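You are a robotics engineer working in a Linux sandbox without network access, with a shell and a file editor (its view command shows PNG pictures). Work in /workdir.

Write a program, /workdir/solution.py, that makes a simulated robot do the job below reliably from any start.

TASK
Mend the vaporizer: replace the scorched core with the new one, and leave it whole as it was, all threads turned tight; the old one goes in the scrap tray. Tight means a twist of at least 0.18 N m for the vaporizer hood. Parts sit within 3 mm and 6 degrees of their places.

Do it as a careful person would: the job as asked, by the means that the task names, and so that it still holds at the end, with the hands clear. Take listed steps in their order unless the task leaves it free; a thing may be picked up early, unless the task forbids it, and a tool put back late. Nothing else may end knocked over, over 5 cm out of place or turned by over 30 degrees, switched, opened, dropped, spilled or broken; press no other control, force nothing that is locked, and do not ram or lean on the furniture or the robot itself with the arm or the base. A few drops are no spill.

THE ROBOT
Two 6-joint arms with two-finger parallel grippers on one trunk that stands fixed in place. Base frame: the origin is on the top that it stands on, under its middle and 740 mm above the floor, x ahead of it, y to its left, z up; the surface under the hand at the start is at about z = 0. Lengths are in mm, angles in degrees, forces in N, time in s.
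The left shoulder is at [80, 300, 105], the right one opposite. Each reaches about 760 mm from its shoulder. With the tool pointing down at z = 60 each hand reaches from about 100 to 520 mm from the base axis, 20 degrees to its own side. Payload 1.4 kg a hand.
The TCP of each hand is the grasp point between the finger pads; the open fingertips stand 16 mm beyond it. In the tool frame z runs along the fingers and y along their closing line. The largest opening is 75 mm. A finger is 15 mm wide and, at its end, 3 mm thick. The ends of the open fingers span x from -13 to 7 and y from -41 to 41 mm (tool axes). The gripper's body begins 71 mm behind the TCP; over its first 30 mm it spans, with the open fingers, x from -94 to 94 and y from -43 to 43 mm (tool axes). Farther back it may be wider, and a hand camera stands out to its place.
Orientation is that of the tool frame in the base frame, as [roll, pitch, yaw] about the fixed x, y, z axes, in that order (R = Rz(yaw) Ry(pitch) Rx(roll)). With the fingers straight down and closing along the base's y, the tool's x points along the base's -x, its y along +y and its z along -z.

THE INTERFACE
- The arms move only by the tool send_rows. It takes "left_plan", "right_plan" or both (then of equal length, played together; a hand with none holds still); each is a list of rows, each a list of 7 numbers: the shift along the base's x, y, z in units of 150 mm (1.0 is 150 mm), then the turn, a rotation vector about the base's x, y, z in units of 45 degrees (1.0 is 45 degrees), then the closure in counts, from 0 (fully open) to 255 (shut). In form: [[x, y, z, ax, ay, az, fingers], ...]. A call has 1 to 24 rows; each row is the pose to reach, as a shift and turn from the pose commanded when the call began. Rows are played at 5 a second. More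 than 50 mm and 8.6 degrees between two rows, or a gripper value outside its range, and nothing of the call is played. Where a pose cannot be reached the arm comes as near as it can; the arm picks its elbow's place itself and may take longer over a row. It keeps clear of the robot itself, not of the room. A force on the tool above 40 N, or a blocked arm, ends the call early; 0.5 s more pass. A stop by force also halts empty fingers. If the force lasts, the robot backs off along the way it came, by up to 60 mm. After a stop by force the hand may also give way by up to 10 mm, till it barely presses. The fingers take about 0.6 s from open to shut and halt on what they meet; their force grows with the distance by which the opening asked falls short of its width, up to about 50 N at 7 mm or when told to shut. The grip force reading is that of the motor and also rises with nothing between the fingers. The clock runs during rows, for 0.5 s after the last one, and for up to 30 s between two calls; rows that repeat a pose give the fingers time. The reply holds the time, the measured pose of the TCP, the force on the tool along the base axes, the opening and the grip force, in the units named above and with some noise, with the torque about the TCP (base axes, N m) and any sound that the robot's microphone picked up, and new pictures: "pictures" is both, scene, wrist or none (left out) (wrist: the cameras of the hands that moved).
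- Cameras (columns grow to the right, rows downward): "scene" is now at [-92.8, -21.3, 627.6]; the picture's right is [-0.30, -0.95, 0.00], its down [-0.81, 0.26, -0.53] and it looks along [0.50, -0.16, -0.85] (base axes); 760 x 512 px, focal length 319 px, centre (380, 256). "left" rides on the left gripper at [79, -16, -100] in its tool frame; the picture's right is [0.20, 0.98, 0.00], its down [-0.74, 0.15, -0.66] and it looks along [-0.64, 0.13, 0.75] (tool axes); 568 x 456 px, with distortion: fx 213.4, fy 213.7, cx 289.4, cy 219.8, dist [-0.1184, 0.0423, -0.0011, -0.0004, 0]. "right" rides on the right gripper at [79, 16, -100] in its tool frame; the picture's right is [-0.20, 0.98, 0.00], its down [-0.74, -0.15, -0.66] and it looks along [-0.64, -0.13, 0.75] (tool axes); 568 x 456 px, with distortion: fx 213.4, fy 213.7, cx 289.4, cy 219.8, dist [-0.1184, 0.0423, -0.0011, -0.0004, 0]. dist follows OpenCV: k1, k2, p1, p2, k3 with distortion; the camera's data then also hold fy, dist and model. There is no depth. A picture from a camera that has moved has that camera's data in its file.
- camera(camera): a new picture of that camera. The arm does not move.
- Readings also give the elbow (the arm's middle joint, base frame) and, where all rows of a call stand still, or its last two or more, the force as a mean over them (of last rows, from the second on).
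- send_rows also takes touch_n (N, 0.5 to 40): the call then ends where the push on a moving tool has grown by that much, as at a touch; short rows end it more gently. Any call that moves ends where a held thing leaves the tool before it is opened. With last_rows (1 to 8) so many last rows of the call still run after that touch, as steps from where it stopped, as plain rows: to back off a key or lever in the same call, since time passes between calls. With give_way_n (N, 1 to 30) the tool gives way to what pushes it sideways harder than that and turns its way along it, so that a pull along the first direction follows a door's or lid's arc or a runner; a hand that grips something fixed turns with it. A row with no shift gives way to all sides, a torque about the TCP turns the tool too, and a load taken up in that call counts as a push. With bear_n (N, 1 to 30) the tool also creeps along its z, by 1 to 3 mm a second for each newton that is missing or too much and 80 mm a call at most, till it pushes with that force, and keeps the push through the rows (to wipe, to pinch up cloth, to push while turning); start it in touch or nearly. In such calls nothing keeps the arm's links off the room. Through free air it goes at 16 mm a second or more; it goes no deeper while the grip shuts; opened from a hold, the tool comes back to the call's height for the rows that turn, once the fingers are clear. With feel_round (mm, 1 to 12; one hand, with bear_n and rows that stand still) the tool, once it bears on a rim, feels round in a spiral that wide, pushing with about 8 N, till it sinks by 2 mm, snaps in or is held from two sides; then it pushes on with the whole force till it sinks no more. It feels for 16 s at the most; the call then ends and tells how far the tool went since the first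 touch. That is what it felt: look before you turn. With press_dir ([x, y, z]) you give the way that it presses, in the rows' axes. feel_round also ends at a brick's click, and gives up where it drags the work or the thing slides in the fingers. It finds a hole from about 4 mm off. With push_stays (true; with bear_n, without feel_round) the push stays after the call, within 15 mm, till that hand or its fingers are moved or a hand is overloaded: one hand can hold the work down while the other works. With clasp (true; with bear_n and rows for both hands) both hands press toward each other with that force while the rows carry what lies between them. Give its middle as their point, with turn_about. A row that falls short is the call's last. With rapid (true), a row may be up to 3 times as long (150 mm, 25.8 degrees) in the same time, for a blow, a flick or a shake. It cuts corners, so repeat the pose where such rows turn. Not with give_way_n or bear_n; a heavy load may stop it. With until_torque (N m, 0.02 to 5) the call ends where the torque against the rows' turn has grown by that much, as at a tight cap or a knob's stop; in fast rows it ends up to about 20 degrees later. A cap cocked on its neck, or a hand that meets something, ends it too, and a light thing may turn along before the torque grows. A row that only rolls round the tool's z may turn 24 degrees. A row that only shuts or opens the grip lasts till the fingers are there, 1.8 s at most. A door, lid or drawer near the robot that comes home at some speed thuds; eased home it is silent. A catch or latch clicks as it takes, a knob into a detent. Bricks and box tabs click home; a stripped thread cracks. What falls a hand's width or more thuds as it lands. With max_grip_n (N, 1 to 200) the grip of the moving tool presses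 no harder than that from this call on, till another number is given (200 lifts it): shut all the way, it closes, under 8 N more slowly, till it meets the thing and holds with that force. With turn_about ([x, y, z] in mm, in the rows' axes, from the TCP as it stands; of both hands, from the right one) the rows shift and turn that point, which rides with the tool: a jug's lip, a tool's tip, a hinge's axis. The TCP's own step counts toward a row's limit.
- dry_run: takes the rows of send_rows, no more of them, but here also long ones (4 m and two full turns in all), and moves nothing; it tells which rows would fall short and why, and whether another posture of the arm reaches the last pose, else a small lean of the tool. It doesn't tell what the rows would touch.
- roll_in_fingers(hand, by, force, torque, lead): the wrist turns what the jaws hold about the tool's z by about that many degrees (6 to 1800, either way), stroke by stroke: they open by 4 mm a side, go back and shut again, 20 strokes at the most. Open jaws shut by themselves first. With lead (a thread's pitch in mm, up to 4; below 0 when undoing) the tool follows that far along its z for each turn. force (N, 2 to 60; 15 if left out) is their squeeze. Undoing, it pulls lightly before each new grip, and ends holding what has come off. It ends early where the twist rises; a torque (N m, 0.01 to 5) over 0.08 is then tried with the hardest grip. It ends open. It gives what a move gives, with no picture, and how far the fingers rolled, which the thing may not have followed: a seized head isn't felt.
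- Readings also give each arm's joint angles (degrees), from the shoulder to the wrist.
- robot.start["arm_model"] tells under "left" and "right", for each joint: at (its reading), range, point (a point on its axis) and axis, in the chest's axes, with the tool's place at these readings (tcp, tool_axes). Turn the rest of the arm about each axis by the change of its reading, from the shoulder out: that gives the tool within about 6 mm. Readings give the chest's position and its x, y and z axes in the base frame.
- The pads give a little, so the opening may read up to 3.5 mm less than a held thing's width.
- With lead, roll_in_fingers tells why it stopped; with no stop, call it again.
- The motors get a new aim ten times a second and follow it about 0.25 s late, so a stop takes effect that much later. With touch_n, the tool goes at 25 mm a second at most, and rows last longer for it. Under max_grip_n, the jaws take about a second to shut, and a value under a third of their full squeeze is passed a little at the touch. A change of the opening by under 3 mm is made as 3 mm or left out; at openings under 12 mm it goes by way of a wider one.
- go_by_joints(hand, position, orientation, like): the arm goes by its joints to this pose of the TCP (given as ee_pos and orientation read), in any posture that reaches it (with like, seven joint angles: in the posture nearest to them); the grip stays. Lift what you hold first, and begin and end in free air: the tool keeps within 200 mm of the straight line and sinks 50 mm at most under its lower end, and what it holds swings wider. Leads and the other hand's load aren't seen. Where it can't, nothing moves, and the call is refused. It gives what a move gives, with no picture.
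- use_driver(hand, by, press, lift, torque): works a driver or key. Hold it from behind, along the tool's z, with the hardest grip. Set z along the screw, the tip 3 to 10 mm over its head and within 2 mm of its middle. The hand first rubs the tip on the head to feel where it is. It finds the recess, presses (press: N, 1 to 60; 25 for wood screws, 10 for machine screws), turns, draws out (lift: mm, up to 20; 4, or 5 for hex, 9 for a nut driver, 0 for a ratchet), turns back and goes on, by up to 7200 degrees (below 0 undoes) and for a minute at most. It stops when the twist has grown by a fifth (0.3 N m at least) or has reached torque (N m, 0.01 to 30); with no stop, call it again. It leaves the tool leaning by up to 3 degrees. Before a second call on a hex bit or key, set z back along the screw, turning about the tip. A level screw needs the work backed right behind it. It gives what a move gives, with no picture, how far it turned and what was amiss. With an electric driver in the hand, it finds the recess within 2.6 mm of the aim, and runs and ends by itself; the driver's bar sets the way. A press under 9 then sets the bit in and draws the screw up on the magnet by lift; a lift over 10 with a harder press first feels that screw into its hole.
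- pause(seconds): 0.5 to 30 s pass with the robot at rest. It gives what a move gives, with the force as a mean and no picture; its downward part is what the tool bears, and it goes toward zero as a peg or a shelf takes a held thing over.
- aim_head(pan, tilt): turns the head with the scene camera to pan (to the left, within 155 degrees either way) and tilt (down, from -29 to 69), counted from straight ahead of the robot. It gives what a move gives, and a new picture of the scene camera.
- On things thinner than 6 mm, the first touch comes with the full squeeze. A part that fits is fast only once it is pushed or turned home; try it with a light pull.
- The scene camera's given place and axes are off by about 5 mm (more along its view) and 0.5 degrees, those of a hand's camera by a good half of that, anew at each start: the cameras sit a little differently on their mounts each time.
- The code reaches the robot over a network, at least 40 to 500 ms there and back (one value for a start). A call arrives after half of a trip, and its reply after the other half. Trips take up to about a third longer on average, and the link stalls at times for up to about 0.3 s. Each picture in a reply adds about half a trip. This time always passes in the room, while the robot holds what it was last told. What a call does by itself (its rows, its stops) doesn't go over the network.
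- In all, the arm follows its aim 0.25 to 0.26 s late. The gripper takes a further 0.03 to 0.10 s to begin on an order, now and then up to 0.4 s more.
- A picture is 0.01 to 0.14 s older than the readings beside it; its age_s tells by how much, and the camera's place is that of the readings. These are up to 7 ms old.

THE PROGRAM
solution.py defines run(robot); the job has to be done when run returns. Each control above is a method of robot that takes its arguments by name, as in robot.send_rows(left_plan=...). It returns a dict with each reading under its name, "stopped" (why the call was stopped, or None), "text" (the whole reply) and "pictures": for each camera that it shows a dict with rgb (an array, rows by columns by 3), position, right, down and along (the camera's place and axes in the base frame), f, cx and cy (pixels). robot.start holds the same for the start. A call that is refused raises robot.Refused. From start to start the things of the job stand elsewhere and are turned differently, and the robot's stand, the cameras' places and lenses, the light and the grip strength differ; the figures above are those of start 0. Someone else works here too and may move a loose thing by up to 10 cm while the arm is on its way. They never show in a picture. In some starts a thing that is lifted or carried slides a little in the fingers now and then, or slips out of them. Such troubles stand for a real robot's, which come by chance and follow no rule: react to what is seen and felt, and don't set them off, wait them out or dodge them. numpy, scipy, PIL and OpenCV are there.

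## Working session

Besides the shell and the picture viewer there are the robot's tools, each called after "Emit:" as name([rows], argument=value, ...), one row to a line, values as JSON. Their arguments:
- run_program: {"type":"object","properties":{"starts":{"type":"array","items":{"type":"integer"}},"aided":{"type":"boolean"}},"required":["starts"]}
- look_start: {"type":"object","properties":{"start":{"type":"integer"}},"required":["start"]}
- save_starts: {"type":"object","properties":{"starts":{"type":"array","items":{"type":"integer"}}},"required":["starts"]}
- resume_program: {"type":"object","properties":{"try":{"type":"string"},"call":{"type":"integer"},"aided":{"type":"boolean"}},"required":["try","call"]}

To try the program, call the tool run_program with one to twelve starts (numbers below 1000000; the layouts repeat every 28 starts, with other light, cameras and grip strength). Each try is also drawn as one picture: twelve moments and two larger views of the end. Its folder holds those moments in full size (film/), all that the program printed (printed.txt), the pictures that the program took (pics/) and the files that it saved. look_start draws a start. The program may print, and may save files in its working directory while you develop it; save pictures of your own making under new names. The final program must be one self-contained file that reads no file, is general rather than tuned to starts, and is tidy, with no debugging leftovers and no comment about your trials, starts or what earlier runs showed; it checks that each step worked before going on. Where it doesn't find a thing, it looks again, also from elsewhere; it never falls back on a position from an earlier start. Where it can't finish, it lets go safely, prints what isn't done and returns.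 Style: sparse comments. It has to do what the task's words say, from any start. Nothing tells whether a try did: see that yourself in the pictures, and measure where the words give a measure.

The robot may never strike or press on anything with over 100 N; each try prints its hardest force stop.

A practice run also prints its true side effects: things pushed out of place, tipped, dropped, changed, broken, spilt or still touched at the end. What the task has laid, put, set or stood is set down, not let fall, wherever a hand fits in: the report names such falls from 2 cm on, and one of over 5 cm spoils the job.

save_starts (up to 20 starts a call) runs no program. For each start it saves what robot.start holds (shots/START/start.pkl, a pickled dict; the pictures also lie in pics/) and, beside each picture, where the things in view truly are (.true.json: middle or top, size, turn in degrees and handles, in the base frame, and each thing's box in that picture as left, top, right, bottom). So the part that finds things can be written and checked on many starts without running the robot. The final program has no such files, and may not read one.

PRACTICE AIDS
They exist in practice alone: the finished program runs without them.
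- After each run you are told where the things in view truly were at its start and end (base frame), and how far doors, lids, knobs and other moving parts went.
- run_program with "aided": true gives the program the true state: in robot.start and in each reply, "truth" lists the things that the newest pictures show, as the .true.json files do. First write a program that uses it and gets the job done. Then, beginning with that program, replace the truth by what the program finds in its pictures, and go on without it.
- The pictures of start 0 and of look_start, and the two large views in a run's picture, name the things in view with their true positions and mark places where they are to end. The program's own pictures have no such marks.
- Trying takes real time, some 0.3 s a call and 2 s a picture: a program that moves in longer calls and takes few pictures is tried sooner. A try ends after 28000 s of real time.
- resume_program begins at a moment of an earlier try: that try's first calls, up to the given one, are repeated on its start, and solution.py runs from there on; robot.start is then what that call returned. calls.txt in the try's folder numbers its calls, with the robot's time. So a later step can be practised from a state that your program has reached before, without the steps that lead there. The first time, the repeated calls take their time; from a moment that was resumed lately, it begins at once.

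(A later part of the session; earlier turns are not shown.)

```bash
cd /workdir/dev; cat arm.py; cat show.sh f.sh crop.py offl.py devhead.py devtail.py x14.py x11.py
```

```text
from shapes import *  #DEV
from contextlib import suppress
from scipy.spatial.distance import cdist

ROW_UNITS = np.array([150., 150, 150, 45, 45, 45])
LINK_MASSES = [(1, 80, 240, 1.3), (2, 200, 420, 1.), (3, 350, 390, .45), (4, 335, 350, .4), (5, 320, 280, .7)]
LINK_BALLS = [(0, 60, 50, 50), *[(1, 80, z, 45) for z in (105, 170, 235, 300, 369)],
              *[(2, x, 429, 42) for x in (140, 200, 260, 325)], (3, 360, 365, 45)]
SHOULDER_BALLS = [(0, 80, z, 46) for z in (25, 65, 103)] + [(1, 80, z, 26) for z in range(140, 370, 30)]
# How far each joint trails its command, and where it rests, in degrees.
DRAG = np.array([.2, .33, .45, .3, .27, .28])
DROOP = np.array([0, -.03, .1, .02, 0, 0])


class Trouble(Exception):
    """The job cannot go on."""


class Mishap(Trouble):
    """A step went wrong and may be tried again."""


class OutOfReach(Mishap):
    """This arm cannot get at a part."""


class Slipped(Mishap):
    """The grip has gone slack."""


class Arm:
    """One arm, with a running estimate of how its true pose differs from its readings."""

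    def __init__(self, robot, side):
        self.robot, self.side, self.chain, self.shape = robot, side, Chain(side), HandShape(side)
        self.q, self.play, self.closure, self.unsure, self.barred = None, 0., 0., .5, []
        self.state, self.cov = np.zeros(36), np.eye(36)
        self.take(robot.start)
        self.cmd = self.read.copy()
        self.mount, self.mounted = inv(self.read) @ Picture(robot.start['pictures'][side]).pose, False

    def take(self, reply):
        self.reply = reply
        get = lambda name: np.array(reply[f'{self.side}_{name}'], float)
        self.read = pose(get('ee_pos'), Rot.from_euler('xyz', get('orientation'), degrees=True).as_matrix())
        self.width, self.force = float(get('width')), float(get('finger_force'))
        self.pull, self.twist = -get('ft_force')[2], get('torque')[2]
        joints = get('joint angles')[[0, 1, 3, 4, 5, 6]]
        q = self.chain.ik(self.read, joints)
        self.follow(joints if q is None else q)
        self.pose = moved(self.read, self.error(self.q))

    def follow(self, q):
        if self.q is not None:
            self.play = np.clip(self.play - (q[0] - self.q[0]) / .17, -1, 1)
            keep = np.ones(len(self.state))
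            keep[3:12] = np.exp(-.03 - np.abs(q - self.q).max() / 25)
            self.state, self.cov = self.state * keep, self.cov * np.outer(keep, keep) + np.diag(1 - keep ** 2)
        self.q = q

    def error_terms(self, q):
        """The usual error of the reading, and its growth with each unknown: passing errors,
        joint zeros, sag under the arm's weight, play in the first joint and the lengths of the links."""
        frames, (t, j) = self.chain.frames(q), self.chain.jacobian(q)
        load = np.zeros(6)
        for link, x, z, mass in LINK_MASSES:
            centre = apply(frames[link], [x, self.chain.foot[1], z])
            for i, f in enumerate(frames[:link + 1]):
                lever, axis = centre - apply(f, self.chain.points[i]), f[:3, :3] @ self.chain.axes[i]
                load[i] += .00981 * mass * (axis[1] * lever[0] - axis[0] * lever[1])
        shift = np.eye(6)[:, :3]
        terms = np.c_[0 * shift, j * .06, shift * .25, j * [.7, .7, .7, 1.5, 1.5, 1.5],
                      (j * load)[:, 1:5] * [.2, .2, .6, .6], j[:, 4] * np.tanh(load[4] / .05) * .3,
                      j[:, 0] * self.play * .06, np.kron(np.diag([.5, .3]), t[:3, :3]), shift * 1.5, shift @ frames[2][:3, :3]]
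        return j @ (load * [0, .08, .08, .3, 0, 0]) + j[:, 0] * self.play * .16, terms

    def error(self, q):
        usual, terms = self.error_terms(q)
        return usual + terms @ self.state

    def joints_for(self, target, seed=None, margin=.7):
        q = self.chain.ik(target, seed)
        if q is not None:
            q = self.chain.ik(moved(target, -self.error(q)), q)
        if q is not None and min(*(q - Q_LO), *(Q_HI - q), self.shoulder_gap(q) / 3) > margin:
            return q

    def joints_near(self, target, seed=None, margin=2., give=40.):
        """Joints for the pose, with the tool leaning outward by up to `give` degrees more if it has to."""
        axis = turned(self.chain.bearing(target[:3, 3]))[:, 1]
        for lean in (0, 1, 2.5, *range(5, int(give) + 1, 5)):
            q = self.joints_for(moved(target, [0, 0, 0, *(-lean * axis)]), seed, margin)
            if q is not None:
                return q

    def balls(self, q, width, load=(), links=LINK_BALLS):
        frames, hand = self.chain.frames(q), np.vstack([self.shape.balls(width), *load])
        tool = moved(frames[-1] @ self.chain.tool, self.error(q) if links is LINK_BALLS else [])
        links = [[*apply(frames[i], [x, self.chain.foot[1], z]), r] for i, x, z, r in links]
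        return np.vstack([np.c_[apply(tool, hand[:, :3]), hand[:, 3]], links])

    def shoulder_gap(self, q):
        hand, own = np.split(self.balls(q, 50, links=SHOULDER_BALLS), [-len(SHOULDER_BALLS)])
        return (cdist(hand[:, :3], own[:, :3]) - hand[:, 3:] - own[:, 3]).min()

    def send(self, commands, picture=False, **options):
        """Plays commanded poses; tells whether they ran to their end."""
        for i in range(0, len(commands), 24):
            part = commands[i:i + 24]
            rows = [[*map(float, gap(self.cmd, t) / ROW_UNITS), float(self.closure)] for t in part]
            extra = {'pictures': 'wrist'} if picture and i + 24 >= len(commands) else {}
            try:
                reply = self.robot.send_rows(**{self.side + '_plan': rows}, **extra, **options)
            except self.robot.Refused as refusal:
                raise Mishap(refusal) from refusal
            self.take(reply)
            self.cmd = part[-1]
            if reply['stopped'] or 'out of reach' in reply['text']:
                self.cmd, self.unsure = self.read.copy(), .9
            note(self)  #DEV
            if 'left the tool' in (reply['stopped'] or ''):
                raise Slipped(reply['stopped'])
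            if reply['stopped'] and 'until_torque' not in options:
                raise Mishap(reply['stopped'])
            if reply['stopped']:
                return False
            if norm(gap(self.cmd, part[-1])[:3]) > 8 or 'leant on' in reply['text']:
                self.barred.append(commands[-1])
                raise Mishap(f'something is in the way of the {self.side} arm')
        return True

    def drive(self, path, rest=1, **options):
        """Goes through joint positions, leading each joint by its friction."""
        commands, last, held = [self.cmd], self.q, self.chain.ik(self.cmd, self.q)
        lead = np.zeros(6) if held is None else (held - last + DROOP).clip(-DRAG, DRAG)
        for q in path:
            lead, last = (lead + 5 * (q - last)).clip(-DRAG, DRAG), q
            commands += between(commands[-1], self.chain.fk(q + lead - DROOP), 48, 8.4)
        return self.send(commands[1:] + commands[-1:] * rest, **options)

    def fly(self, path, **options):
        """Drives through free air. Where the arm comes to rest tells what it is commanded to, which a stop leaves open."""
        self.drive(path, **options)
        if len(path) > 2:
            print('   resid', round(self.unsure, 2), gap(self.chain.fk(path[-1]), self.read))  #DEV
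            self.cmd = moved(self.cmd, self.unsure * gap(self.chain.fk(path[-1]), self.read).clip(-8, 8))
            self.unsure = max(.15, self.unsure / (1 + self.unsure))

    def move(self, *targets, step=15., turn=7., give=2.5, **options):
        """Goes through true poses in straight lines."""
        path = [self.q]
        for a, b in zip((self.pose, *targets), targets):
            for t in between(a, b, step, turn):
                path.append(self.joints_near(t, path[-1], .7, give))
                if path[-1] is None:
                    raise Mishap(f'the {self.side} arm cannot reach {t[:3, 3].round()}')
        return self.drive(path[1:], **options)

    def settle(self, target, across, down, hover=10.):
        """Comes down to a pose. Short moves are lost in the friction, so a miss is tried again from above."""
        aim = target
        for slack in (1, 1, 1.15, 1.3, 1.5, 2):
            self.move(raised(aim, hover), raised(aim, hover), aim, step=9)
            miss = gap(self.pose, target)[:3]
            if norm(miss / [across, across, down]) < slack or abs(miss[2]) > 5:
                return
            aim = moved(target, (gap(target, aim)[:3] + .5 * miss).clip(-2, 2))

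    def set_width(self, width, **options):
        self.closure = 255 * (1 - np.clip(width, 0, 75) / 75)
        with suppress(Slipped):
            self.send([self.cmd] * 3, **options)

    def relax(self):
        self.send(between(self.cmd, self.read, 4, 3))

    def picture(self):
        if self.side not in self.reply['pictures']:
            self.send([self.cmd], picture=True)
        pic = Picture(self.reply['pictures'][self.side])
        pic.pose, pic.hand = self.pose @ self.mount, self.shape.bodies(self.pose, self.width)
        return pic

    def find_mount(self):
        """Finds where the camera sits from how it sees the fingers."""
        pic = self.picture()
        pic.pose, pic.ground = self.mount, 'room'
        motion, found, _ = pic.fit(self.shape.bodies(pose(), self.width), [], self.mount[:3, 3], [3, 3, 3, .35, .35, .35])
        print('   mount', found, (inv(motion) @ self.mount)[:3, 3])  #DEV
        if found > .6:
            self.mount, self.mounted = inv(motion) @ self.mount, True

    def sight(self, site, bodies, others, doubt):
        """Corrects the estimate of the arm from bodies that stand on the table at the site,
        which may have shifted and turned by about doubt. Gives the site's new pose."""
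        pic, pivot = self.picture(), site[:3, 3] + [0, 0, 80]
        carry = np.eye(6)
        carry[:3, 3:] = np.radians(np.cross(np.eye(3), pivot - self.pose[:3, 3]).T)
        h = -carry @ self.error_terms(self.q)[1]
        h[[0, 1, 5], [0, 1, 2]] = 1
        cov = self.cov.copy()
        cov[[0, 1, 2], [0, 1, 2]] += np.square([doubt, doubt, .7 * doubt])
        spread = h @ cov @ h.T + np.diag([.15, .15, .15, .1, .1, .1]) ** 2
        motion, found, info = pic.fit(bodies, pic.hand + others, pivot, np.linalg.cholesky(spread))
        seen = np.r_[apply(motion, pivot) - pivot, rotvec(motion)]
        print('   sight', round(found, 2), seen, 'sd', np.sqrt(np.diag(spread)))  #DEV
        if found < .5:
            return None
        gain = cov @ h.T @ inv(spread)
        self.state = self.state + gain @ seen
        self.cov = cov - gain @ (spread - inv(inv(spread) + info)) @ gain.T
        site = moved(site, [*self.state[:2], 0, 0, 0, self.state[2]])
        self.state[:3] = 0
        self.pose = moved(self.read, self.error(self.q))
        return site
#!/bin/bash
# show.sh RUN [from] [n]
grep -v 'sight\|travel\|^  File\|^    [a-z~^ ]' /workdir/runs/$1/out.txt | sed 's/F \[[^]]*\] //; s/np.float64//g; s/  */ /g' | cut -c1-130 | awk -v a=${2:-1} '$1+0>=a && $1~/^[0-9]+$/{on=1} on' | head -${3:-60}
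#!/bin/bash
# f.sh RUN fromline toline
sed -n "$2,$3p" /workdir/runs/$1/out.txt | grep -v 'resid\|sight' | sed 's/F \[[^]]*\] //; s/np.float64//g; s/np.int64//g; s/Mz [^ ]* //; s/moved \[[^]]*\] //; s/  */ /g' | cut -c1-130
# crop.py half k RUN:call,call ...
from util import *
half,k=int(sys.argv[1]),float(sys.argv[2]);ims=[];lab=[]
for a in sys.argv[3:]:
    run,calls=a.split(':');s,L=load(run)
    for i in map(int,calls.split(',')):
        r=L[i-1]['r']
        for h,d in r['pictures'].items():
            p=Picture(d);ims.append(overlay(p,[],k=k,box=(apply(readT(r,h),[0,0,25]),half) if half and h!='scene' else None));lab.append(f'{run}:{i}')
montage(ims,max(1,1500//max(i.shape[1] for i in ims)),labels=lab)
# offline helpers
from util import *
import bench,job
from job import *
exec(open('/workdir/dev/devhead.py').read().split('def restore')[0].split('def note(a)')[0])
exec('def restore'+open('/workdir/dev/devhead.py').read().split('def restore')[1].replace("pickle.load(open(f'/workdir/runs/{run}/log.pkl','rb'))","cached(run)"))
import functools
cached=functools.lru_cache(1)(load)
LAST={}
def _seen(th,at,found,pic,*more): LAST.update(at=at,merit=found,more=more)
bench.seen=_seen
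TN={'vaporizer':'desk vaporizer'}
def at_call(run,call):
    j,l=restore(None,run,call);JOB.clear();pic=None
    if l['h']=='scene': pic=j.scene_picture(l['r'])
    elif l['h'] in l['r']['pictures']: pic=[a for a in j.arms if a.side==l['h']][0].picture()
    return j,l,pic
def tr(a,*names):
    for t in a.reply.get("truth",[]):
        if any(n in t["name"] for n in names) and "centre" in t: print("      T",t["name"],t["centre"],t["yaw"],t["tilt"],t["foot_top_z"])
import pickle, contextlib, traceback, time, zlib
import numpy as np
np.set_printoptions(precision=2, suppress=True, linewidth=220)
LOG=[];TAG=[''];JOB=[];TRUTH={};FITS=[]
def thing(r,n):
    for t in r.get('truth',[]):
        if t['name']==n: return t
def _truth(r):
    if r.get('pictures'):
        for t in r.get('truth',[]):
            o=TRUTH.get(t['name'])
            if o and 'centre' in t and t['name'] in('desk vaporizer','scrap tray','leaflet') and np.abs(np.subtract(o['centre'],t['centre'])).max()>4: print('MOVED',t['name'],o['centre'],t['centre'],o['yaw'],t['yaw'])
            TRUTH[t['name']]=t
def note(a):
    r=a.reply;_truth(r);j=JOB[0] if JOB else None
    LOG.append(dict(h=a.side, r=r, cmd=a.cmd, pose=a.pose, mount=a.mount, tag=TAG[0], held=j and j.held and j.held.name, things=j and {t.name:t.pose for t in j.bench.things},snap=j and snap(j)))
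    extra=[l for l in r['text'].split('\n') if not l.startswith(('left_','right_','time','chest','head','left joints','right joints'))]
    print(len(LOG),TAG[0],a.pose[:3,3].round(1),'lag',gap(a.cmd,a.read)[[0,1,2,5]].round(1),'F',r[a.side+'_ft_force'],'Mz',a.twist,'w',a.width,r[a.side+'_finger_force'],*extra)
def note_scene(r):
    _truth(r);LOG.append(dict(h='scene',r=r,tag=TAG[0],snap=snap(JOB[0])));print(len(LOG),'scene')
def seen(th,at,found,pic,*more):
    t=thing(LOG[-1]['r'],{'vaporizer':'desk vaporizer'}.get(th.name,th.name)) if LOG else None;c=apply(at,UP*th.height/2)
    print('   fit',th.name,round(found,2),*more,c.round(1),'tilt',tilt_of(at).round(1),'moved',(c-th.centre).round(1) if th.pose is not None else '',*(('ERR',(c-t['centre']).round(1),'ttilt',t['tilt']) if t else ()))
    FITS.append(dict(name=th.name,call=len(LOG),at=at,found=found,truth=t,cam=pic.pose,hand=JOB[0].arm.pose,more=more,things={x.name:None if x.lost else x.pose for x in JOB[0].bench.things}))
def snap(j):
    return zlib.compress(pickle.dumps(([{k:(v[-1] if k=='closure' and isinstance(v,list) else v) for k,v in a.__dict__.items() if k not in('robot','chain','shape','reply')} for a in j.arms],j.arms.index(j.arm),j.held and j.held.name,(j.in_hand,j.hold and tuple(j.hold),j.bench.tight),{t.name:(t.pose,t.carrier and t.carrier.name,t.doubt,t.lost) for t in j.bench.things},j.bench.bare,j.bench.room.astype(np.int16))))
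def restore(robot,run,call):
    start,L=pickle.load(open(f'/workdir/runs/{run}/log.pkl','rb'));l=L[call-1]
    class R: pass
    r=R();r.start=start;j=Job(r);j.robot=robot;JOB.append(j);by={t.name:t for t in j.bench.things};by[None]=None
    for x in [dict(r=start)]+L[:call]: _truth(x['r'])
    if l.get('snap'):
        arms,k,held,j.in_hand,things,j.bench.bare,room=pickle.loads(zlib.decompress(l['snap']));j.bench.room=room*1.
        if isinstance(j.in_hand,tuple): j.in_hand,j.hold,j.bench.tight=j.in_hand[0],j.in_hand[1] and Hold(*j.in_hand[1]),(j.in_hand+(False,))[2]
        for a,d in zip(j.arms,arms): a.__dict__.update(d)
        j.main=[a for a in j.arms if a.side==L[5]['h']][0] if L[5]['h']!='scene' else j.arms[k]
        j.arm,j.held=j.arms[k],by[held]
        for n,(p,c,d,*lost) in things.items(): by[n].pose,by[n].carrier,by[n].doubt,by[n].lost=p,by[c],d,bool(lost and lost[0])
    for a in j.arms: a.robot=robot;a.reply=l['r']
    return j,l
_run = run
def run(robot):
    _truth(robot.start)
    with open('out.txt','w') as f, contextlib.redirect_stdout(f):
        try: _run(robot)
        except Exception: traceback.print_exc(file=f)
    pickle.dump((robot.start,LOG),open('log.pkl','wb'));pickle.dump(FITS,open('fits.pkl','wb'))
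    L=open('out.txt').readlines()
    print('cpu',round(time.process_time()),*[l.strip().replace('MISHAP ','').replace('the ','').split('hand): ')[-1].split(';')[0].split('. Not')[0][:70]+' |' for l in L if l.startswith(('MISHAP','MOVED','RETRY','WIGGLE','DONE','Stopped','DROP'))][-9:],L[-1][-160:] if not L[-1][0].isdigit() and 'resid' not in L[-1] else '')
# dev extra: lets go of parts on the way
_send=Arm.send;DROPS={};PICK=[None]
class Seq(list):
    def __float__(self): return float(self.pop(0) if len(self)>1 else self[0])
def send(self,commands,picture=False,**o):
    j=JOB[0];b=j.bench
    if 'rng' not in DROPS:
        rng=DROPS['rng']=np.random.default_rng(int(abs(j.head.sum()*1000)))
        K=[(b.hood,'aside'),(b.chamber,'aside'),(b.old,'tray'),(b.new,'seat'),(b.chamber,'seat'),(b.hood,'seat'),(b.ring,'seat')]
        for i in rng.choice(len(K),NDROP,replace=False):
            p,g=K[i];DROPS[p,g]=rng.uniform(25,55) if p is b.ring else rng.uniform(25,170)
    if not j.held: PICK[0]=self.cmd.copy()
    key=j.held,TAG[0].split('>')[-1]
    if key in DROPS:
        far=[i for i,c in enumerate(commands) if norm(c[:3,3]-PICK[0][:3,3])>DROPS[key]]
        if far:
            d=DROPS.pop(key);k=far[0];c=self.closure;C=(list(commands)+[commands[-1]]*3)[:k+3]
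            print('DROP',key[0].name.split()[-1],key[1],gap(PICK[0],commands[k])[:3].round())
            w=255*(1-min(self.width+6,75)/75);self.closure=Seq([c]*k+[w,w,c])
            try: _send(self,C)
            finally: self.closure=c
            if not j.gripping(): raise Slipped('injected')
            commands=(list(commands)+[commands[-1]])[min(k+3,len(commands)):]
    return _send(self,commands,picture,**o)
Arm.send=send;NDROP=2
def run(robot):
    j,l=restore(robot,'024_start7',147);a=j.arm;b=j.bench
    j.screw_on(20);j.let_go(b.hood);j.look_at(b.hood);print('DONE')
```

```bash
cd /workdir/dev; sed -i "/except Mishap as mishap/d" final.py; grep -n 'MISHAP\|ring>aside' ../runs/036_start226/out.txt | cut -c1-120 | head -40
```

```text
158:72 ring>aside [297.5 493.2  76. ] lag [-0.8 -0.4 -4.1 -0. ] F [0.4, -0.8, -0.3] Mz 0.03 w 51.8 0.0
160:73 ring>aside [399.3 184.4 147.3] lag [-0.2  0.8 -0.4  0.2] F [1.9, -0.3, 0.4] Mz 0.0 w 51.8 0.0
169:75 ring>aside [272.4 228.3 259.1] lag [3.1 0.5 3.6 0.1] F [0.3, 0.6, 0.5] Mz -0.02 w 51.8 0.1
175:77 ring>aside [269.  382.7 258.1] lag [ 0.8  0.5  1.7 -0.1] F [-0.8, -0.5, 0.0] Mz 0.03 w 51.8 0.1
181:79 ring>aside [400.3 235.5 127.7] lag [-3.3  1.9  1.3  0.5] F [-2.9, 0.1, -1.1] Mz 0.03 w 51.8 0.1
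187:80 ring>aside [400.4 234.6 128.2] lag [-3.2  0.9  1.3  0.3] F [-1.9, 1.0, -1.1] Mz 0.0 w 22.8 0.1
189:81 ring>aside [403.  225.6 115.7] lag [ 0.7 -3.3  9.8  0.2] F [-0.7, 0.2, 5.8] Mz 0.0 w 22.9 0.7
191:82 ring>aside [404.9 221.2 110.7] lag [  2.4 -12.6  29.7   0.2] F [2.3, -0.7, 15.4] Mz 0.0 w 22.9 0.4
192:83 ring>aside [399.9 227.6 111.7] lag [-2.7 -6.1 30.6  0.1] F [-2.5, 2.2, 13.4] Mz 0.02 w 0.0 29.0
193:MISHAP the fingers missed the seal ring
194:84 ring>aside [399.3 227.1 113.6] lag [-0.6 -0.7  1.9 -0.1] F [-0.4, 1.1, 3.2] Mz 0.0 w 0.0 29.4
195:85 ring>aside [398.2 230.  114.2] lag [-1.7  2.4  2.5 -0.1] F [0.3, 1.5, 0.9] Mz 0.03 w 20.0 0.0
196:86 ring>aside [397.9 230.7 144.3] lag [-1.1  1.9 -0.2 -0.1] F [-2.3, -0.2, -1.0] Mz -0.01 w 20.0 0.1
198:87 ring>aside [401.8 232.5 122.9] lag [ 1.1 -1.2 -2.2  0.2] F [2.6, -1.2, 0.8] Mz 0.01 w 20.0 0.1
207:89 ring>aside [279.6 256.3 257.3] lag [ 2.4 -0.4  2.  -0.1] F [1.1, 1.3, 0.9] Mz -0.04 w 20.0 0.0
213:91 ring>aside [258.  407.9 256.1] lag [ 0.3  1.1 -1.8  0.1] F [-0.1, -1.0, -0.8] Mz 0.02 w 20.0 0.1
219:93 ring>aside [199.6 127.9 257.7] lag [1.  1.1 1.1 0.5] F [-0.6, 1.2, -0.7] Mz 0.01 w 20.0 0.0
225:95 ring>aside [143.  510.9 255.2] lag [1.3 0.5 1.1 0.1] F [0.5, -0.9, 0.3] Mz 0.03 w 20.0 0.0
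231:97 ring>aside [136.3  91.9 255.8] lag [0.7 0.1 0.4 0.1] F [0.9, 0.0, 1.2] Mz 0.0 w 20.0 0.1
255:99 ring>aside [136.4  91.5 255.7] lag [ 0.3 -0.3 -0.1  0. ] F [-0.2, -0.2, 0.7] Mz -0.01 w 20.0 0.0
256:100 ring>aside [137.1  89.6 285.9] lag [ 0.4 -1.4 -0.8 -0. ] F [0.3, 0.9, -1.2] Mz 0.0 w 20.0 0.1
259:101 ring>aside [230.9 445.1 256.2] lag [-0.4  1.  -0.3  0.2] F [0.8, 0.4, 1.4] Mz 0.04 w 20.0 0.1
```

```bash
cd /workdir/dev; cat vis.py
```

```text
from functools import cached_property

import cv2
from scipy import ndimage
from scipy.spatial import ConvexHull
from kin import *  #DEV

# The usual tone of each surface, and how much it varies.
COLOURS = {
    'table': ((5., -.15, -.13), (.35, .09, .09)), 'wood': ((4.3, .35, -.45), (.5, .1, .18)),
    'plate': ((5., .01, -.07), (.6, .09, .09)), 'teal': ((4.15, -1.35, -.08), (.6, .25, .09)),
    'black': ((3.9, -.06, -.04), (.5, .1, .1)), 'ceramic': ((5.33, -.01, -.06), (.35, .09, .09)),
    'steel': ((4.75, -.03, -.07), (.7, .1, .09)), 'red': ((4.54, .73, -.92), (.4, .09, .2)),
    'gold': ((4.47, .19, -1.1), (.6, .09, .3)), 'scorch': ((4.16, .33, -.55), (.6, .09, .16)),
    'tray': ((4.4, 1.05, -.22), (.4, .2, .12)), 'hand': ((4.2, -.05, -.03), (.4, .09, .09)),
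    'blind': ((4.2, -.05, -.03), (.6, .09, .09)), 'room': ((5.1, -.06, -.06), (.3, .3, .3)),
}
STUFF = {name: i for i, name in enumerate(COLOURS)}
BOUNDS = np.array([(.9, .1, .09), (1, .22, .45), (.9, .09, .1), (1.3, .75, .25), (.8, .3, .3), (.7, .08, .1), (1.1, .2, .15), (1, .17, .6),
                   (1, .17, .75), (1.1, .16, .35), (1, .45, .35), (1, .25, .3), (9, 9, 9), (9, 9, 9)])
TONES, VARIES = np.array(list(COLOURS.values())).transpose(1, 0, 2)
EDGE_WEIGHT = .5


def tone(rgb):
    """Log brightness and two log colour ratios."""
    x = np.log(np.asarray(rgb, np.float32) + 20)
    return np.stack([x.mean(-1), x[..., 0] - x[..., 1], x[..., 2] - x[..., 1]], -1)


def likeness(tones, stuff):
    """From 1 to 0, how well tones suit a surface."""
    return 1 / (1 + ((((tones - TONES[stuff]) / BOUNDS[stuff]) ** 2).sum(-1)) ** 3)


def unit(v):
    return v / (norm(v, axis=-1, keepdims=True) + 1e-12)


def box_distance(beyond):
    return norm(beyond.clip(0), axis=1) + beyond.max(1).clip(None, 0)


class Lathe:
    """A solid of revolution: (radius, height, surface up to the next point) round its section."""

    def __init__(self, *profile):
        self.rz = np.array([p[:2] for p in profile], float)
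        self.stuff = np.array([STUFF[p[2]] for p in profile[:-1]])
        self.radius, self.height = self.rz.max(0)

    def distance(self, p):
        return box_distance(np.c_[norm(p[:, :2], axis=1) - self.radius, np.maximum(-p[:, 2], p[:, 2] - self.height)])

    def hit(self, o, d):
        (r0, z0), (r1, z1) = self.rz[:-1].T[:, :, None], self.rz[1:].T[:, :, None]
        dd, od, oo = (d[:, :2] ** 2).sum(1), d[:, :2] @ o[:2], o[:2] @ o[:2]
        with np.errstate(all='ignore'):
            t = (z0 - o[2]) / d[:, 2]
            r = np.sqrt(oo + 2 * od * t + dd * t * t)
            best = np.where((z0 == z1) & ((r - r0) * (r - r1) <= 0) & (t > 0), t, np.inf)
            k = (r1 - r0) / (z1 - z0)
            u, v = r0 + k * (o[2] - z0), k * d[:, 2]
            a, b = dd - v * v, od - u * v
            root = np.sqrt(b * b - a * (oo - u * u))
            for t in ((-b - root) / a, (-b + root) / a):
                z = o[2] + t * d[:, 2]
                best = np.where(((z - z0) * (z - z1) < 0) & (t > 0) & (t < best), t, best)
        face = best.argmin(0)
        return best.min(0), face, self.stuff[face]

    def outline(self, eye, step):
        pts, tans = [], []
        for r, z in np.unique(self.rz[self.rz[:, 0] > 1], axis=0):
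            a = np.linspace(0, 2 * np.pi, max(8, int(2 * np.pi * r / step)), endpoint=False)
            pts.append(np.c_[r * np.cos(a), r * np.sin(a), z + 0 * a])
            tans.append(np.c_[-np.sin(a), np.cos(a), 0 * a])
        far, toward = np.hypot(*eye[:2]) + 1e-6, np.arctan2(eye[1], eye[0])
        for (r0, z0), (r1, z1) in zip(self.rz, self.rz[1:]):
            c = 2 if z0 == z1 else (r0 + (r1 - r0) / (z1 - z0) * (eye[2] - z0)) / far
            if abs(c) < 1:
                n = int(np.hypot(r1 - r0, z1 - z0) / step) + 1
                for a in toward + np.arccos(c) * np.array([1, -1]):
                    p, q = (np.array([r * np.cos(a), r * np.sin(a), z]) for r, z in ((r0, z0), (r1, z1)))
                    pts.append(p + np.outer((np.arange(n) + .5) / n, q - p))
                    tans.append(np.tile(unit(q - p), (n, 1)))
        return np.vstack(pts), np.vstack(tans)


class Convex:
    def __init__(self, corners, stuff):
        self.hull, self.stuff = ConvexHull(corners), STUFF[stuff]
        self.planes = self.hull.equations

    def hit(self, o, d):
        slope = self.planes[:, :3] @ d.T
        with np.errstate(all='ignore'):
            t = -(self.planes[:, :3] @ o + self.planes[:, 3])[:, None] / slope
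        enter, leave = np.where(slope < 0, t, -np.inf).max(0), np.where(slope >= 0, t, np.inf).min(0)
        return np.where((enter < leave) & (enter > 0), enter, np.inf), np.zeros(len(d), int), np.full(len(d), self.stuff)

    def edges(self, eye):
        front = self.planes[:, :3] @ eye + self.planes[:, 3] > 0
        return [self.hull.points[np.delete(self.hull.simplices[i], k)]
                for i, k in zip(*np.nonzero(front[:, None] & ~front[self.hull.neighbors]))]

    def outline(self, eye, step):
        pts, tans = [np.zeros((0, 3))], [np.zeros((0, 3))]
        for p, q in self.edges(eye):
            n = int(norm(q - p) / step / 1.5) + 1
            pts.append(p + np.outer((np.arange(n) + .5) / n, q - p))
            tans.append(np.tile(unit(q - p), (n, 1)))
        return np.vstack(pts), np.vstack(tans)


class Slab(Convex):
    """A box about the z axis whose edges are rounded."""

    def __init__(self, half_x, half_y, low, high, bevel, stuff):
        self.middle, self.bevel, self.stuff = np.array([0, 0, (low + high) / 2]), bevel, STUFF[stuff]
        self.half = np.array([half_x, half_y, (high - low) / 2]) - bevel
        n = np.mgrid[-2:3, -2:3, -2:3].reshape(3, -1).T
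        n = unit(n[(np.abs(n).max(1) == 2) & (np.abs(n).min(1) != 1)].astype(float))
        self.planes = np.c_[n, -(np.abs(n) @ self.half + bevel + n @ self.middle)]

    def distance(self, p):
        return box_distance(np.abs(p - self.middle) - self.half) - self.bevel

    def edges(self, eye):
        out = []
        for k in range(3):
            across = [i for i in range(3) if i != k]
            for sign in np.array([[1, 1], [1, -1], [-1, 1], [-1, -1]]):
                corner = self.middle[across] + sign * self.half[across]
                v = eye[across] - corner
                for way in (1, -1):
                    a = np.arctan2(v[1], v[0]) + way * np.arccos(min(1, self.bevel / np.hypot(*v)))
                    n = np.array([np.cos(a), np.sin(a)])
                    if (n * sign >= 0).all():
                        ends = np.zeros((2, 3))
                        ends[:, across] = corner + self.bevel * n
                        ends[:, k] = self.middle[k] + self.half[k] * np.array([-1, 1])
                        out.append(ends)
        return out


class Balls:
    """Spheres (x, y, z, radius) that hide what lies behind them."""

    def __init__(self, balls):
        self.balls = balls

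    def hit(self, o, d):
        centres = self.balls[:, :3] - o
        along = centres @ d.T
        struck = (along > 0) & ((centres ** 2).sum(1)[:, None] - along ** 2 < self.balls[:, 3:] ** 2)
        return np.where(struck, along, np.inf).min(0), np.zeros(len(d), int), np.full(len(d), STUFF['blind'])


class Picture:
    def __init__(self, data):
        self.rgb = np.asarray(data['rgb'], np.float32)
        self.f = np.array([data['f'], data.get('fy', data['f'])])
        self.c = np.array([data['cx'], data['cy']]) - .5
        self.dist = np.asarray(data.get('dist', np.zeros(5)), float)
        axes = Rot.from_matrix(np.c_[data['right'], data['down'], data['along']]).as_matrix()
        self.pose = pose(data['position'], axes)
        self.size = np.array(self.rgb.shape[1::-1])
        self.ground, self.hand = 'table', []

    @cached_property
    def tones(self):
        """The tone of each pixel, balanced on the green of the table."""
        t = tone(cv2.GaussianBlur(self.rgb, (0, 0), .8))
        green, warm = -(t[..., 1] + t[..., 2]) / 2, (t[..., 1] - t[..., 2]) / 2
        table = t[(t[..., 0] > 4.1) & (green > .08) & (green < .22) & (np.abs(warm) < .2)]
        return t + np.float32(TONES[STUFF['table']] - np.median(table, 0)) if len(table) > 500 else t

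    def shows(self, stuff):
        return np.float32(likeness(self.tones, STUFF[stuff]))

    def bend(self, xy):
        k1, k2, p1, p2, k3 = self.dist
        x, y = xy[..., 0], xy[..., 1]
        r = x * x + y * y
        skew = np.stack([2 * p1 * x * y + p2 * (r + 2 * x * x), p1 * (r + 2 * y * y) + 2 * p2 * x * y], -1)
        return (1 + r * (k1 + r * (k2 + r * k3)))[..., None], skew

    def project(self, pts):
        p = apply(inv(self.pose), pts)
        xy = np.clip(p[..., :2] / np.maximum(p[..., 2:], 1e-3), -20, 20)
        gain, skew = self.bend(xy)
        return (xy * gain + skew) * self.f + self.c

    def rays(self, uv):
        xy = seen = (np.asarray(uv, float) - self.c) / self.f
        for _ in range(10):
            gain, skew = self.bend(xy)
            xy = (seen - skew) / gain
        return unit(np.concatenate([xy, np.ones_like(xy[..., :1])], -1)) @ self.pose[:3, :3].T

    def inside(self, uv, margin=3):
        return ((uv > margin) & (uv < self.size - 1 - margin)).all(-1)

    def sample(self, uv, image=None):
        uv = np.asarray(uv, np.float32)
        return cv2.remap(self.rgb if image is None else image, uv[..., 0], uv[..., 1], cv2.INTER_CUBIC,
                         borderMode=cv2.BORDER_REPLICATE)

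    def cast(self, uv, bodies):
        """Distance, body, face and surface that each pixel should show."""
        d, eye = self.rays(uv), self.pose[:3, 3]
        depth, which = np.full(len(d), 1e5), np.full(len(d), -1)
        face, stuff = np.zeros(len(d), int), np.where(d[:, 2] < -.15, STUFF[self.ground], STUFF['room'])
        for i, (shape, t) in enumerate(bodies):
            far, f, s = shape.hit(apply(inv(t), eye), d @ inv(t)[:3, :3].T)
            near = far < depth
            depth[near], which[near], face[near], stuff[near] = far[near], i, f[near], s[near]
        return depth, which, face, stuff

    def contour(self, bodies, others, spacing=2.5):
        """Visible edge points of the bodies: place, pixel, normal and the surfaces on both sides."""
        eye, pts, tans = self.pose[:3, 3], [], []
        for shape, t in bodies:
            p, d = shape.outline(apply(inv(t), eye), spacing * norm(t[:3, 3] - eye) / self.f[0])
            pts.append(apply(t, p))
            tans.append(d @ t[:3, :3].T)
        pts, tans = np.vstack(pts), np.vstack(tans)
        uv = self.project(pts)
        keep = self.inside(uv)
        pts, tans, uv = pts[keep], tans[keep], uv[keep]
        normal = unit(self.project(pts + .05 * tans) - uv)[:, ::-1] * [1, -1]
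        depth, which, face, stuff = (x.reshape(2, -1) for x in
                                     self.cast(np.vstack([uv - 1.2 * normal, uv + 1.2 * normal]), bodies + others))
        keep = (which[0] != which[1]) | (face[0] != face[1])
        keep &= (stuff != STUFF['blind']).all(0) & ((which < len(bodies)) | (stuff != STUFF['hand'])).all(0)
        keep &= (stuff != STUFF['hand']).any(0)
        keep[keep] = self.cast(uv[keep], bodies + others)[0] > norm(pts[keep] - eye, axis=1) - 2.5
        return pts[keep], uv[keep], normal[keep], stuff.T[keep]

    def agreement(self, bodies, others):
        """How far the bodies' pixels have their colours, how far they lack those of what lies behind,
        and how far the pixels round them have these."""
        eye = self.pose[:3, 3]
        corners = np.vstack([self.project(apply(t, s.outline(apply(inv(t), eye), 10)[0])) for s, t in bodies])
        low, high = corners.min(0).clip(-self.size), np.minimum(corners.max(0), 2 * self.size)
        margin = 3 + (high - low) / 8
        uv = np.dstack(np.meshgrid(*np.linspace(low - margin, high + margin, 40).T))
        tones, uv = self.sample(uv, self.tones).reshape(-1, 3), uv.reshape(-1, 2)
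        (near, which, _, stuff), (far, _, _, behind) = self.cast(uv, bodies), self.cast(uv, others)
        own = self.inside(uv) & (near < far)
        rim = ndimage.binary_dilation(which.reshape(40, 40) >= 0, iterations=5).ravel() & (which < 0)
        if not own.any() or not rim.any():
            return 0., 0., 0.
        usual = np.where(self.inside(uv) & (behind < STUFF['hand']), likeness(tones, behind), .5)
        unlike = 1 - np.max([likeness(tones, s) for s in np.unique(stuff[own])], 0)
        return likeness(tones, stuff)[own].mean(), 1 - usual[own].mean(), np.maximum(usual, .6 * unlike)[rim].mean()

    def edge_profiles(self, uv, normal, stuff, reach):
        """Along each normal, in half pixels: the contrast, how clearly it peaks, and how well the colours beside it suit."""
        s = np.arange(-2 * reach - 4, 2 * reach + 5) / 2
        line = uv[:, None] + s[:, None] * normal[:, None]
        side = (normal[:, ::-1] * [1, -1])[:, None]
        rgb = (self.sample(line - side) + self.sample(line) + self.sample(line + side)).clip(0, 765) / 3
        step = norm(rgb[:, 6:-2] + rgb[:, 5:-3] - rgb[:, 3:-5] - rgb[:, 2:-6], axis=2) / 3
        t = tone(rgb)
        seen = t[:, 8:] - t[:, :-8]
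        want = (TONES[stuff[:, 1]] - TONES[stuff[:, 0]])[:, None]
        scale = np.hypot(VARIES[stuff[:, 0]], VARIES[stuff[:, 1]])[:, None]
        seen, want = seen / scale, want / scale
        power = (want ** 2).sum(2)
        share = ((seen * want).sum(2) / (power + 1e-6)).clip(.6, 1.5)
        miss = ((seen - share[..., None] * want) ** 2).sum(2) / (1 + .03 * power)
        peak = np.pad((step[:, 1:-1] >= step[:, :-2]) & (step[:, 1:-1] > step[:, 2:]), ((0, 0), (1, 1)))
        clear = peak * step ** 2 / (step ** 2 + (3 + .03 * rgb[:, 4:-4].mean(2)) ** 2)
        return step, clear * np.sqrt(step / (cv2.dilate(step, np.ones((1, 13))) + 1e-6)), np.exp(-miss / 2)

    def evidence(self, bodies, others):
        """The log odds, up to a constant, that the picture shows the bodies just there."""
        _, uv, normal, stuff = self.contour(bodies, others)
        if len(uv) < 12:
            return -np.inf
        clear = (self.edge_profiles(uv, normal, stuff, 4)[1] * np.exp(-.5 * (np.arange(-8, 9) / 1.6) ** 2)).max(1)
        inner = stuff[:, 0] == stuff[:, 1]
        edges, creases = np.average(clear, weights=np.where(inner, .2, 1)), (clear[inner].sum() + 1) / (inner.sum() + 4)
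        signs = [edges, creases, min(1, len(uv) / 250), *self.agreement(bodies, others)]
        self.signs = signs  #DEV
        return np.log(np.add(signs, [.05, .05, 0, .05, .05, .05])) @ [13, 3, 4.5, 2.5, 2, 7]

    def fit(self, bodies, others, pivot, spread):
        """Moves the bodies as one until their edges lie on those of the picture.

        spread: how far they may be off, as shifts and turns about the pivot (six numbers, or a 6 x k matrix).
        Gives the motion, the share of the edges that were found and the information about the six numbers.
        """
        basis = np.asarray(spread, float)
        basis = np.diag(basis)[:, basis > 0] if basis.ndim == 1 else basis
        x, rng = np.zeros(basis.shape[1]), np.random.default_rng(0)
        motion, found, info = np.eye(4), 0., np.zeros((6, 6))
        for wide in (1., .25, 0, 0):
            pts, uv, normal, stuff = self.contour([(s, motion @ t) for s, t in bodies], others, 3.5 if wide else 2.5)
            if len(pts) < 12:
                return motion, 0., np.zeros((6, 6))
            shift = np.stack([((self.project(pts + .01 * e) - uv) * normal).sum(1) / .01 for e in np.eye(3)], 1)
            full = np.c_[shift, np.radians(np.cross(pts - apply(motion, pivot), shift))]
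            jac = full @ basis
            reach = int(min(60, 4 + 3 * wide * norm(jac, axis=1).max()))
            step, clear, suits = self.edge_profiles(uv, normal, stuff, reach)
            merit = clear * suits
            dx = best_shift(merit, jac, x, wide, rng) if wide else np.zeros_like(x)
            row, col = np.nonzero(merit > .03)
            a, b, c = step[row, col - 1], step[row, col], step[row, col + 1]
            at, worth = (col + .5 * (a - c) / (a - 2 * b + c)) / 2 - reach, merit[row, col]
            for width in (1.3, 1., .8, .7, .6, .6):
                off = at - jac[row] @ dx
                w = worth * np.exp(-.5 * (off / width) ** 2)
                total = np.bincount(row, w, len(pts))
                w = w / (total[row] + .15) * EDGE_WEIGHT
                h = (jac[row].T * w) @ jac[row]
                dx = dx + np.linalg.solve(h + np.eye(len(x)), jac[row].T @ (w * off) - x - dx)
            x = x + dx
            motion = moved(pose(pivot), basis @ x) @ pose(-np.asarray(pivot))
            plain = np.where(stuff[:, 0] != stuff[:, 1], 1, .2)
            found, info = (total > .2) @ plain / plain.sum(), (full[row].T * w) @ full[row]
        self.last = pts[row], normal[row], uv[row] + normal[row] * at[:, None], w, stuff[row]  #DEV
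        return motion, found, info


def best_shift(merit, jac, x, wide, rng):
    """Random search, from coarse to fine, for the motion that puts most edge points on an edge."""
    rows, middle = np.arange(len(jac))[:, None], merit.shape[1] // 2
    pixels = np.sqrt((jac ** 2).sum(1).mean())
    seeds, radius = np.zeros((1, len(x))), 1.3 * wide
    while True:
        width = max(.8, .22 * radius * pixels)
        half = int(4 * width) + 1
        padded = np.pad(merit, ((0, 0), (half, half)))
        soft = np.max([padded[:, i:i + merit.shape[1]] * np.exp(-.5 * ((i - half) / 2 / width) ** 2)
                       for i in range(2 * half + 1)], 0)
        soft[:, [0, -1]] = 0
        tries = np.vstack([seeds, seeds[rng.integers(len(seeds), size=250 * len(x))]
                           + radius * rng.standard_normal((250 * len(x), len(x)))])
        cols = np.rint(2 * jac @ tries.T + middle).astype(int).clip(0, merit.shape[1] - 1)
        score = soft[rows, cols].mean(0) - .004 * ((x + tries) ** 2).sum(1)
        seeds = tries[np.argsort(-score)[:20]]
        if radius * pixels < 1.2:
            return seeds[0]
        radius *= .55
```

```bash
cd /workdir/dev; ./f.sh 036_start226 105 210
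```

```text
 travel 4.3 clear 17.8 rows 15
51 hood>aside [370.7 364.3 170.1] lag [ 0.9 -0.2 1.1 0.1] w 74.5 0.1
 fit vaporizer hood 15.15 any 2 [373.7 366.6 48. ] tilt 0.0 ERR [-0.3 1.6 0. ] ttilt 0
52 chamber>aside [370.2 364.4 170.1] lag [ 0.3 -0.2 0.9 0.1] w 58.3 0.0
 travel 2.1 clear 17.8 rows 14
53 chamber>aside [400.8 184.6 170.6] lag [ 0.9 -0.1 2.8 0.2] w 58.3 0.2
 fit herb chamber -0.56 any 1 [396.4 183.4 72.9] tilt 0.0 moved [ -6.6 -0.2 -41.1]
 fit herb chamber -4.89 any 1 [554.7 219.2 19.9] tilt 88.6 moved [151.4 35.5 -94.1]
54 scene
 fit herb chamber -3.15 any 2 [ 50.7 369.8 18. ] tilt 93.9 ERR [-201.3 16.8 0. ] ttilt 90
 travel 0.8 clear 26.3 rows 7
55 chamber>aside [272.1 228. 257.4] lag [ 0.3 0.4 1. -0. ] w 58.3 0.0
 fit herb chamber -5.5 any 2 [454.2 105.4 18.5] tilt 88.9 ERR [ 202.2 -247.6 0.5] ttilt 90
56 scene
 fit herb chamber 0.74 any 2 [257.3 352.2 19.7] tilt 90.9 ERR [ 5.3 -0.8 1.7] ttilt 90
 travel 0.4 clear 103.0 rows 6
57 chamber>aside [269.2 383.4 256.6] lag [ 0.3 0.7 -1.4 0.2] w 58.3 0.1
 fit herb chamber -8.26 any 1 [357.3 798.2 19.7] tilt 90.7 ERR [105.3 445.2 1.7] ttilt 90
 travel 0.4 clear 68.5 rows 6
58 chamber>aside [254.8 353.7 129.9] lag [0.6 2.7 3.6 0.3] w 58.3 0.0
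 fit herb chamber 7.61 any 2 [252.1 355.7 18.5] tilt 87.7 ERR [0.1 2.7 0.5] ttilt 90
 travel 1.2 clear 18.3 rows 3
59 chamber>aside [250.4 355.7 70. ] lag [ 1.8 0.6 2.2 -0.3] w 58.3 0.0
 fit herb chamber 13.49 any 2 [250.5 355.5 19.9] tilt 89.6 ERR [-1.5 2.5 1.9] ttilt 90
 plan herb chamber 1.5 (20, (48), (72.0), (39.0), (0.0), array([300., 494., 0.]))
 travel 1.9 clear 26.1 rows 17
60 chamber>aside [252.6 363.1 71.9] lag [-1.5 -0.9 1.8 0.3] w 58.3 0.0
61 chamber>aside [252.6 363.2 71.9] lag [-1.5 -0.8 1.5 0.3] w 58.3 0.0
 fit herb chamber 0.92 [250.5 355.3 18.7] tilt 89.6 ERR [-1.5 2.3 0.7] ttilt 90
62 chamber>aside [251.9 362.6 28.3] lag [0.4 0.4 4.5 0.1] w 58.3 0.1
63 chamber>aside [252.6 362.7 26.8] lag [0.2 0.5 3.9 0.1] w 58.3 0.0
64 chamber>aside [253.1 363. 26. ] lag [0.6 1. 3.1 0.2] w 35.8 26.7
65 chamber>aside [254.3 364.1 49.9] lag [-0.6 0.3 -5.2 0.2] w 35.8 25.5
 fit herb chamber 0.78 [252.2 356.7 43.2] tilt 87.3 ERR [-1.8 2.7 2.2] ttilt 90
 travel 9.3 clear 42.7 rows 17
66 chamber>aside [292. 486.9 52.4] lag [-1.9 -2.8 0.7 0.1] w 35.8 26.0
 fit herb chamber 0.83 [296.9 490.6 44.3] tilt 1.3 ERR [-3.1 1.6 1.3] ttilt 3
67 chamber>aside [291.4 487.2 31.6] lag [-1.9 -2.9 0.8 -0.1] w 35.8 25.6
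68 chamber>aside [296.9 492.2 26.4] lag [ 3.1 3. 7.7 -0.1] w 35.8 26.6
69 chamber>aside [297. 492.5 26.7] lag [0.2 0.2 0.3 0.1] w 35.8 25.6
70 chamber>aside [297. 492.5 26.7] lag [0.2 0.2 0.3 0.1] w 56.8 0.1
71 chamber>aside [297. 493. 75.3] lag [-1. -0.9 -4.8 -0.1] w 56.8 0.2
 fit herb chamber 15.59 any 2 [302.8 497.9 18.3] tilt 0.0 ERR [-2.2 1.9 1.3] ttilt 0
72 ring>aside [297.5 493.2 76. ] lag [-0.8 -0.4 -4.1 -0. ] w 51.8 0.0
 travel 1.9 clear 27.3 rows 22
73 ring>aside [399.3 184.4 147.3] lag [-0.2 0.8 -0.4 0.2] w 51.8 0.0
 fit seal ring -3.43 any 1 [447.4 254.8 18.9] tilt 90.0 ERR [ 44.4 23.8 -53.1] ttilt 145
 fit seal ring -2.49 any 1 [443.4 262.9 18.2] tilt 86.3 ERR [ 40.4 31.9 -53.8] ttilt 145
74 scene
 fit seal ring -99 any 1 [404.6 182.9 92. ] tilt 0.0 ERR [ 1.6 -48.1 20. ] ttilt 145
 travel 0.5 clear 38.5 rows 7
75 ring>aside [272.4 228.3 259.1] lag [3.1 0.5 3.6 0.1] w 51.8 0.1
 fit seal ring 0.11 any 1 [400.9 231.4 76.8] tilt 91.7 ERR [-2.1 0.4 4.8] ttilt 145
76 scene
 fit seal ring -1.14 any 1 [413.7 232.7 64.3] tilt 0.0 ERR [10.7 1.7 -7.7] ttilt 145
 travel 0.4 clear 103.0 rows 6
77 ring>aside [269. 382.7 258.1] lag [ 0.8 0.5 1.7 -0.1] w 51.8 0.1
 fit seal ring -9.86 any 1 [423.8 249.2 76.5] tilt 94.8 ERR [20.8 18.2 4.5] ttilt 145
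78 scene
 fit seal ring -1.07 any 1 [413.4 232.1 64.8] tilt 0.0 ERR [10.4 1.1 -7.2] ttilt 145
 travel 1.7 clear 22.7 rows 14
79 ring>aside [400.3 235.5 127.7] lag [-3.3 1.9 1.3 0.5] w 51.8 0.1
 fit seal ring 1.69 any 1 [403.8 231.6 75.7] tilt 87.3 ERR [0.8 0.6 3.7] ttilt 145
 plan seal ring inf None
FISH seal ring 8.5 12.717241491633137 ((18.74596926179572), (180.0))
80 ring>aside [400.4 234.6 128.2] lag [-3.2 0.9 1.3 0.3] w 22.8 0.1
 travel 9.4 clear 4.0 rows 17
81 ring>aside [403. 225.6 115.7] lag [ 0.7 -3.3 9.8 0.2] w 22.9 0.7
82 ring>aside [404.9 221.2 110.7] lag [ 2.4 -12.6 29.7 0.2] w 22.9 0.4
83 ring>aside [399.9 227.6 111.7] lag [-2.7 -6.1 30.6 0.1] w 0.0 29.0
MISHAP the fingers missed the seal ring
84 ring>aside [399.3 227.1 113.6] lag [-0.6 -0.7 1.9 -0.1] w 0.0 29.4
85 ring>aside [398.2 230. 114.2] lag [-1.7 2.4 2.5 -0.1] w 20.0 0.0
86 ring>aside [397.9 230.7 144.3] lag [-1.1 1.9 -0.2 -0.1] w 20.0 0.1
 travel 2.1 clear 15.5 rows 9
87 ring>aside [401.8 232.5 122.9] lag [ 1.1 -1.2 -2.2 0.2] w 20.0 0.1
 fit seal ring -0.95 any 1 [403.2 233.5 73.7] tilt 85.3 ERR [ 0.2 7.5 -2.3] ttilt 119
 fit seal ring -99 any 1 [404.3 231.2 75.7] tilt 87.3 ERR [ 1.3 5.2 -0.3] ttilt 119
88 scene
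 fit seal ring -99 any 1 [404.3 231.2 75.7] tilt 87.3 ERR [ 1.3 5.2 -0.3] ttilt 119
 travel 0.8 clear 25.0 rows 7
89 ring>aside [279.6 256.3 257.3] lag [ 2.4 -0.4 2. -0.1] w 20.0 0.0
 fit seal ring -5.59 any 1 [407.7 225. 76.7] tilt 93.2 ERR [ 4.7 -1. 0.7] ttilt 119
90 scene
```

```bash
cd /workdir/dev; ./f.sh 036_start226 10 32; echo ...; ./f.sh 036_start226 78 106
```

```text
 travel 1.1 clear 36.8 rows 14
3 [384.2 211.9 234.1] lag [-0.8 1.2 4.9 0.3] w 75.0 0.1
4 scene
 travel 54.5 clear 42.5 rows 19
5 [230.2 442.7 257.5] lag [-0.4 -2.2 1.2 -0.4] w 75.0 0.0
 fit scrap tray 7.92 any 1 [ 364.6 -135.9 11. ] tilt 0.0 ERR [16.6 -1.9 0. ] ttilt 0
 fit scrap tray -99 any 1 [ 0. 0. 11.] tilt 0.0 ERR [-348. 134. 0.] ttilt 0
 fit scrap tray 9.1 any 1 [ 352. -134.8 11. ] tilt 0.0 ERR [ 4. -0.8 0. ] ttilt 0
 fit scrap tray 6.89 any 1 [ 350.6 -129.6 11. ] tilt 0.0 ERR [2.6 4.4 0. ] ttilt 0
 fit scrap tray -99 any 1 [ 0. 0. 11.] tilt 0.0 ERR [-348. 134. 0.] ttilt 0
 fit new core -5.84 any 1 [ 673.7 -355.3 16.4] tilt 59.7 ERR [ 414.7 -483.3 -3.6] ttilt 0
 fit new core -5.76 any 1 [598.1 227.5 18. ] tilt 0.0 ERR [339.1 99.5 -2. ] ttilt 0
 fit new core -10.11 any 1 [ 470.5 -500.5 19.1] tilt 103.9 ERR [ 211.5 -628.5 -0.9] ttilt 0
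 fit new core 6.2 any 1 [261.9 130.8 20.3] tilt 0.0 ERR [2.9 2.8 0.3] ttilt 0
 fit new core -5.69 any 1 [508.1 600.4 20. ] tilt 104.0 ERR [249.1 472.4 -0. ] ttilt 0
 travel 29.3 clear 27.4 rows 17
6 hood>aside [399.6 185.6 232.6] lag [-2.4 0.5 5.8 0. ] w 75.0 0.0
...
35 hood>aside [399.9 179.3 148.1] lag [-0.3 0.2 1.5 -0.4] w 74.0 0.1
36 hood>aside [401.8 188.9 146.8] lag [-1. 1.8 -0. 0. ] w 74.0 0.0
 fit vaporizer hood 0.72 [402.4 183.6 118. ] tilt 0.6 ERR [-0.6 2.6 1. ] ttilt 0
37 hood>aside [402.1 188.3 146.9] lag [-1.1 0.6 0.2 -0.1] w 53.3 31.7
38 hood>aside [398.8 178.5 148.2] lag [-1. -0.3 0.4 -1. ] w 53.3 32.1
39 hood>aside [398.7 178.4 148.3] lag [-0.9 0.2 0.5 -0.5] w 74.3 0.1
40 hood>aside [401.6 188.5 148.3] lag [-1.3 1. 0.1 0.4] w 74.3 0.0
 fit vaporizer hood 0.69 [402.6 183.4 119. ] tilt 0.7 ERR [-0.4 2.4 1. ] ttilt 0
41 hood>aside [402.1 187.9 148.4] lag [-0.8 0.5 0.4 0.1] w 53.6 31.8
42 hood>aside [397.2 185.1 149.3] lag [-0.3 -0.5 1.7 -0.4] w 53.6 31.7
43 hood>aside [395. 185.5 155.4] lag [-3.2 1.1 -6.5 0. ] w 53.6 32.0
 fit vaporizer hood 0.7 [398.6 184.1 126. ] tilt 0.4 ERR [-1.4 2.1 1. ] ttilt 1
44 hood>aside [391.1 186.6 222.7] lag [-4.3 1.9 -6.1 0. ] w 53.6 31.7
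 fit vaporizer hood 0.7 [394.3 185.4 193.5] tilt 1.9 ERR [-0.7 1.4 1.5] ttilt 2
 travel 192.2 clear -6.7 rows 11
45 hood>aside [365.9 360.5 99.9] lag [-3.2 -2.5 -7.3 -0.4] w 53.5 31.5
 fit vaporizer hood 0.7 [363.2 357.3 73.2] tilt 19.1 ERR [-0.8 0.3 1.2] ttilt 21
46 hood>aside [363.6 361.7 77.6] lag [-4.4 -1.7 -6.3 -0.4] w 53.5 32.0
47 hood>aside [369.7 362.2 75.2] lag [ 1.5 0.5 6.7 -0.2] w 53.5 31.2
48 hood>aside [369.7 362.3 75.2] lag [-0.2 0.9 0. 0.1] w 53.5 31.1
49 hood>aside [369.5 362.2 75.3] lag [-0.2 0.1 0.1 -0. ] w 74.5 0.0
50 hood>aside [371.2 361.9 126.2] lag [ 0.4 0.1 -3.5 -0.2] w 74.5 0.1
 travel 4.3 clear 17.8 rows 15
51 hood>aside [370.7 364.3 170.1] lag [ 0.9 -0.2 1.1 0.1] w 74.5 0.1
```

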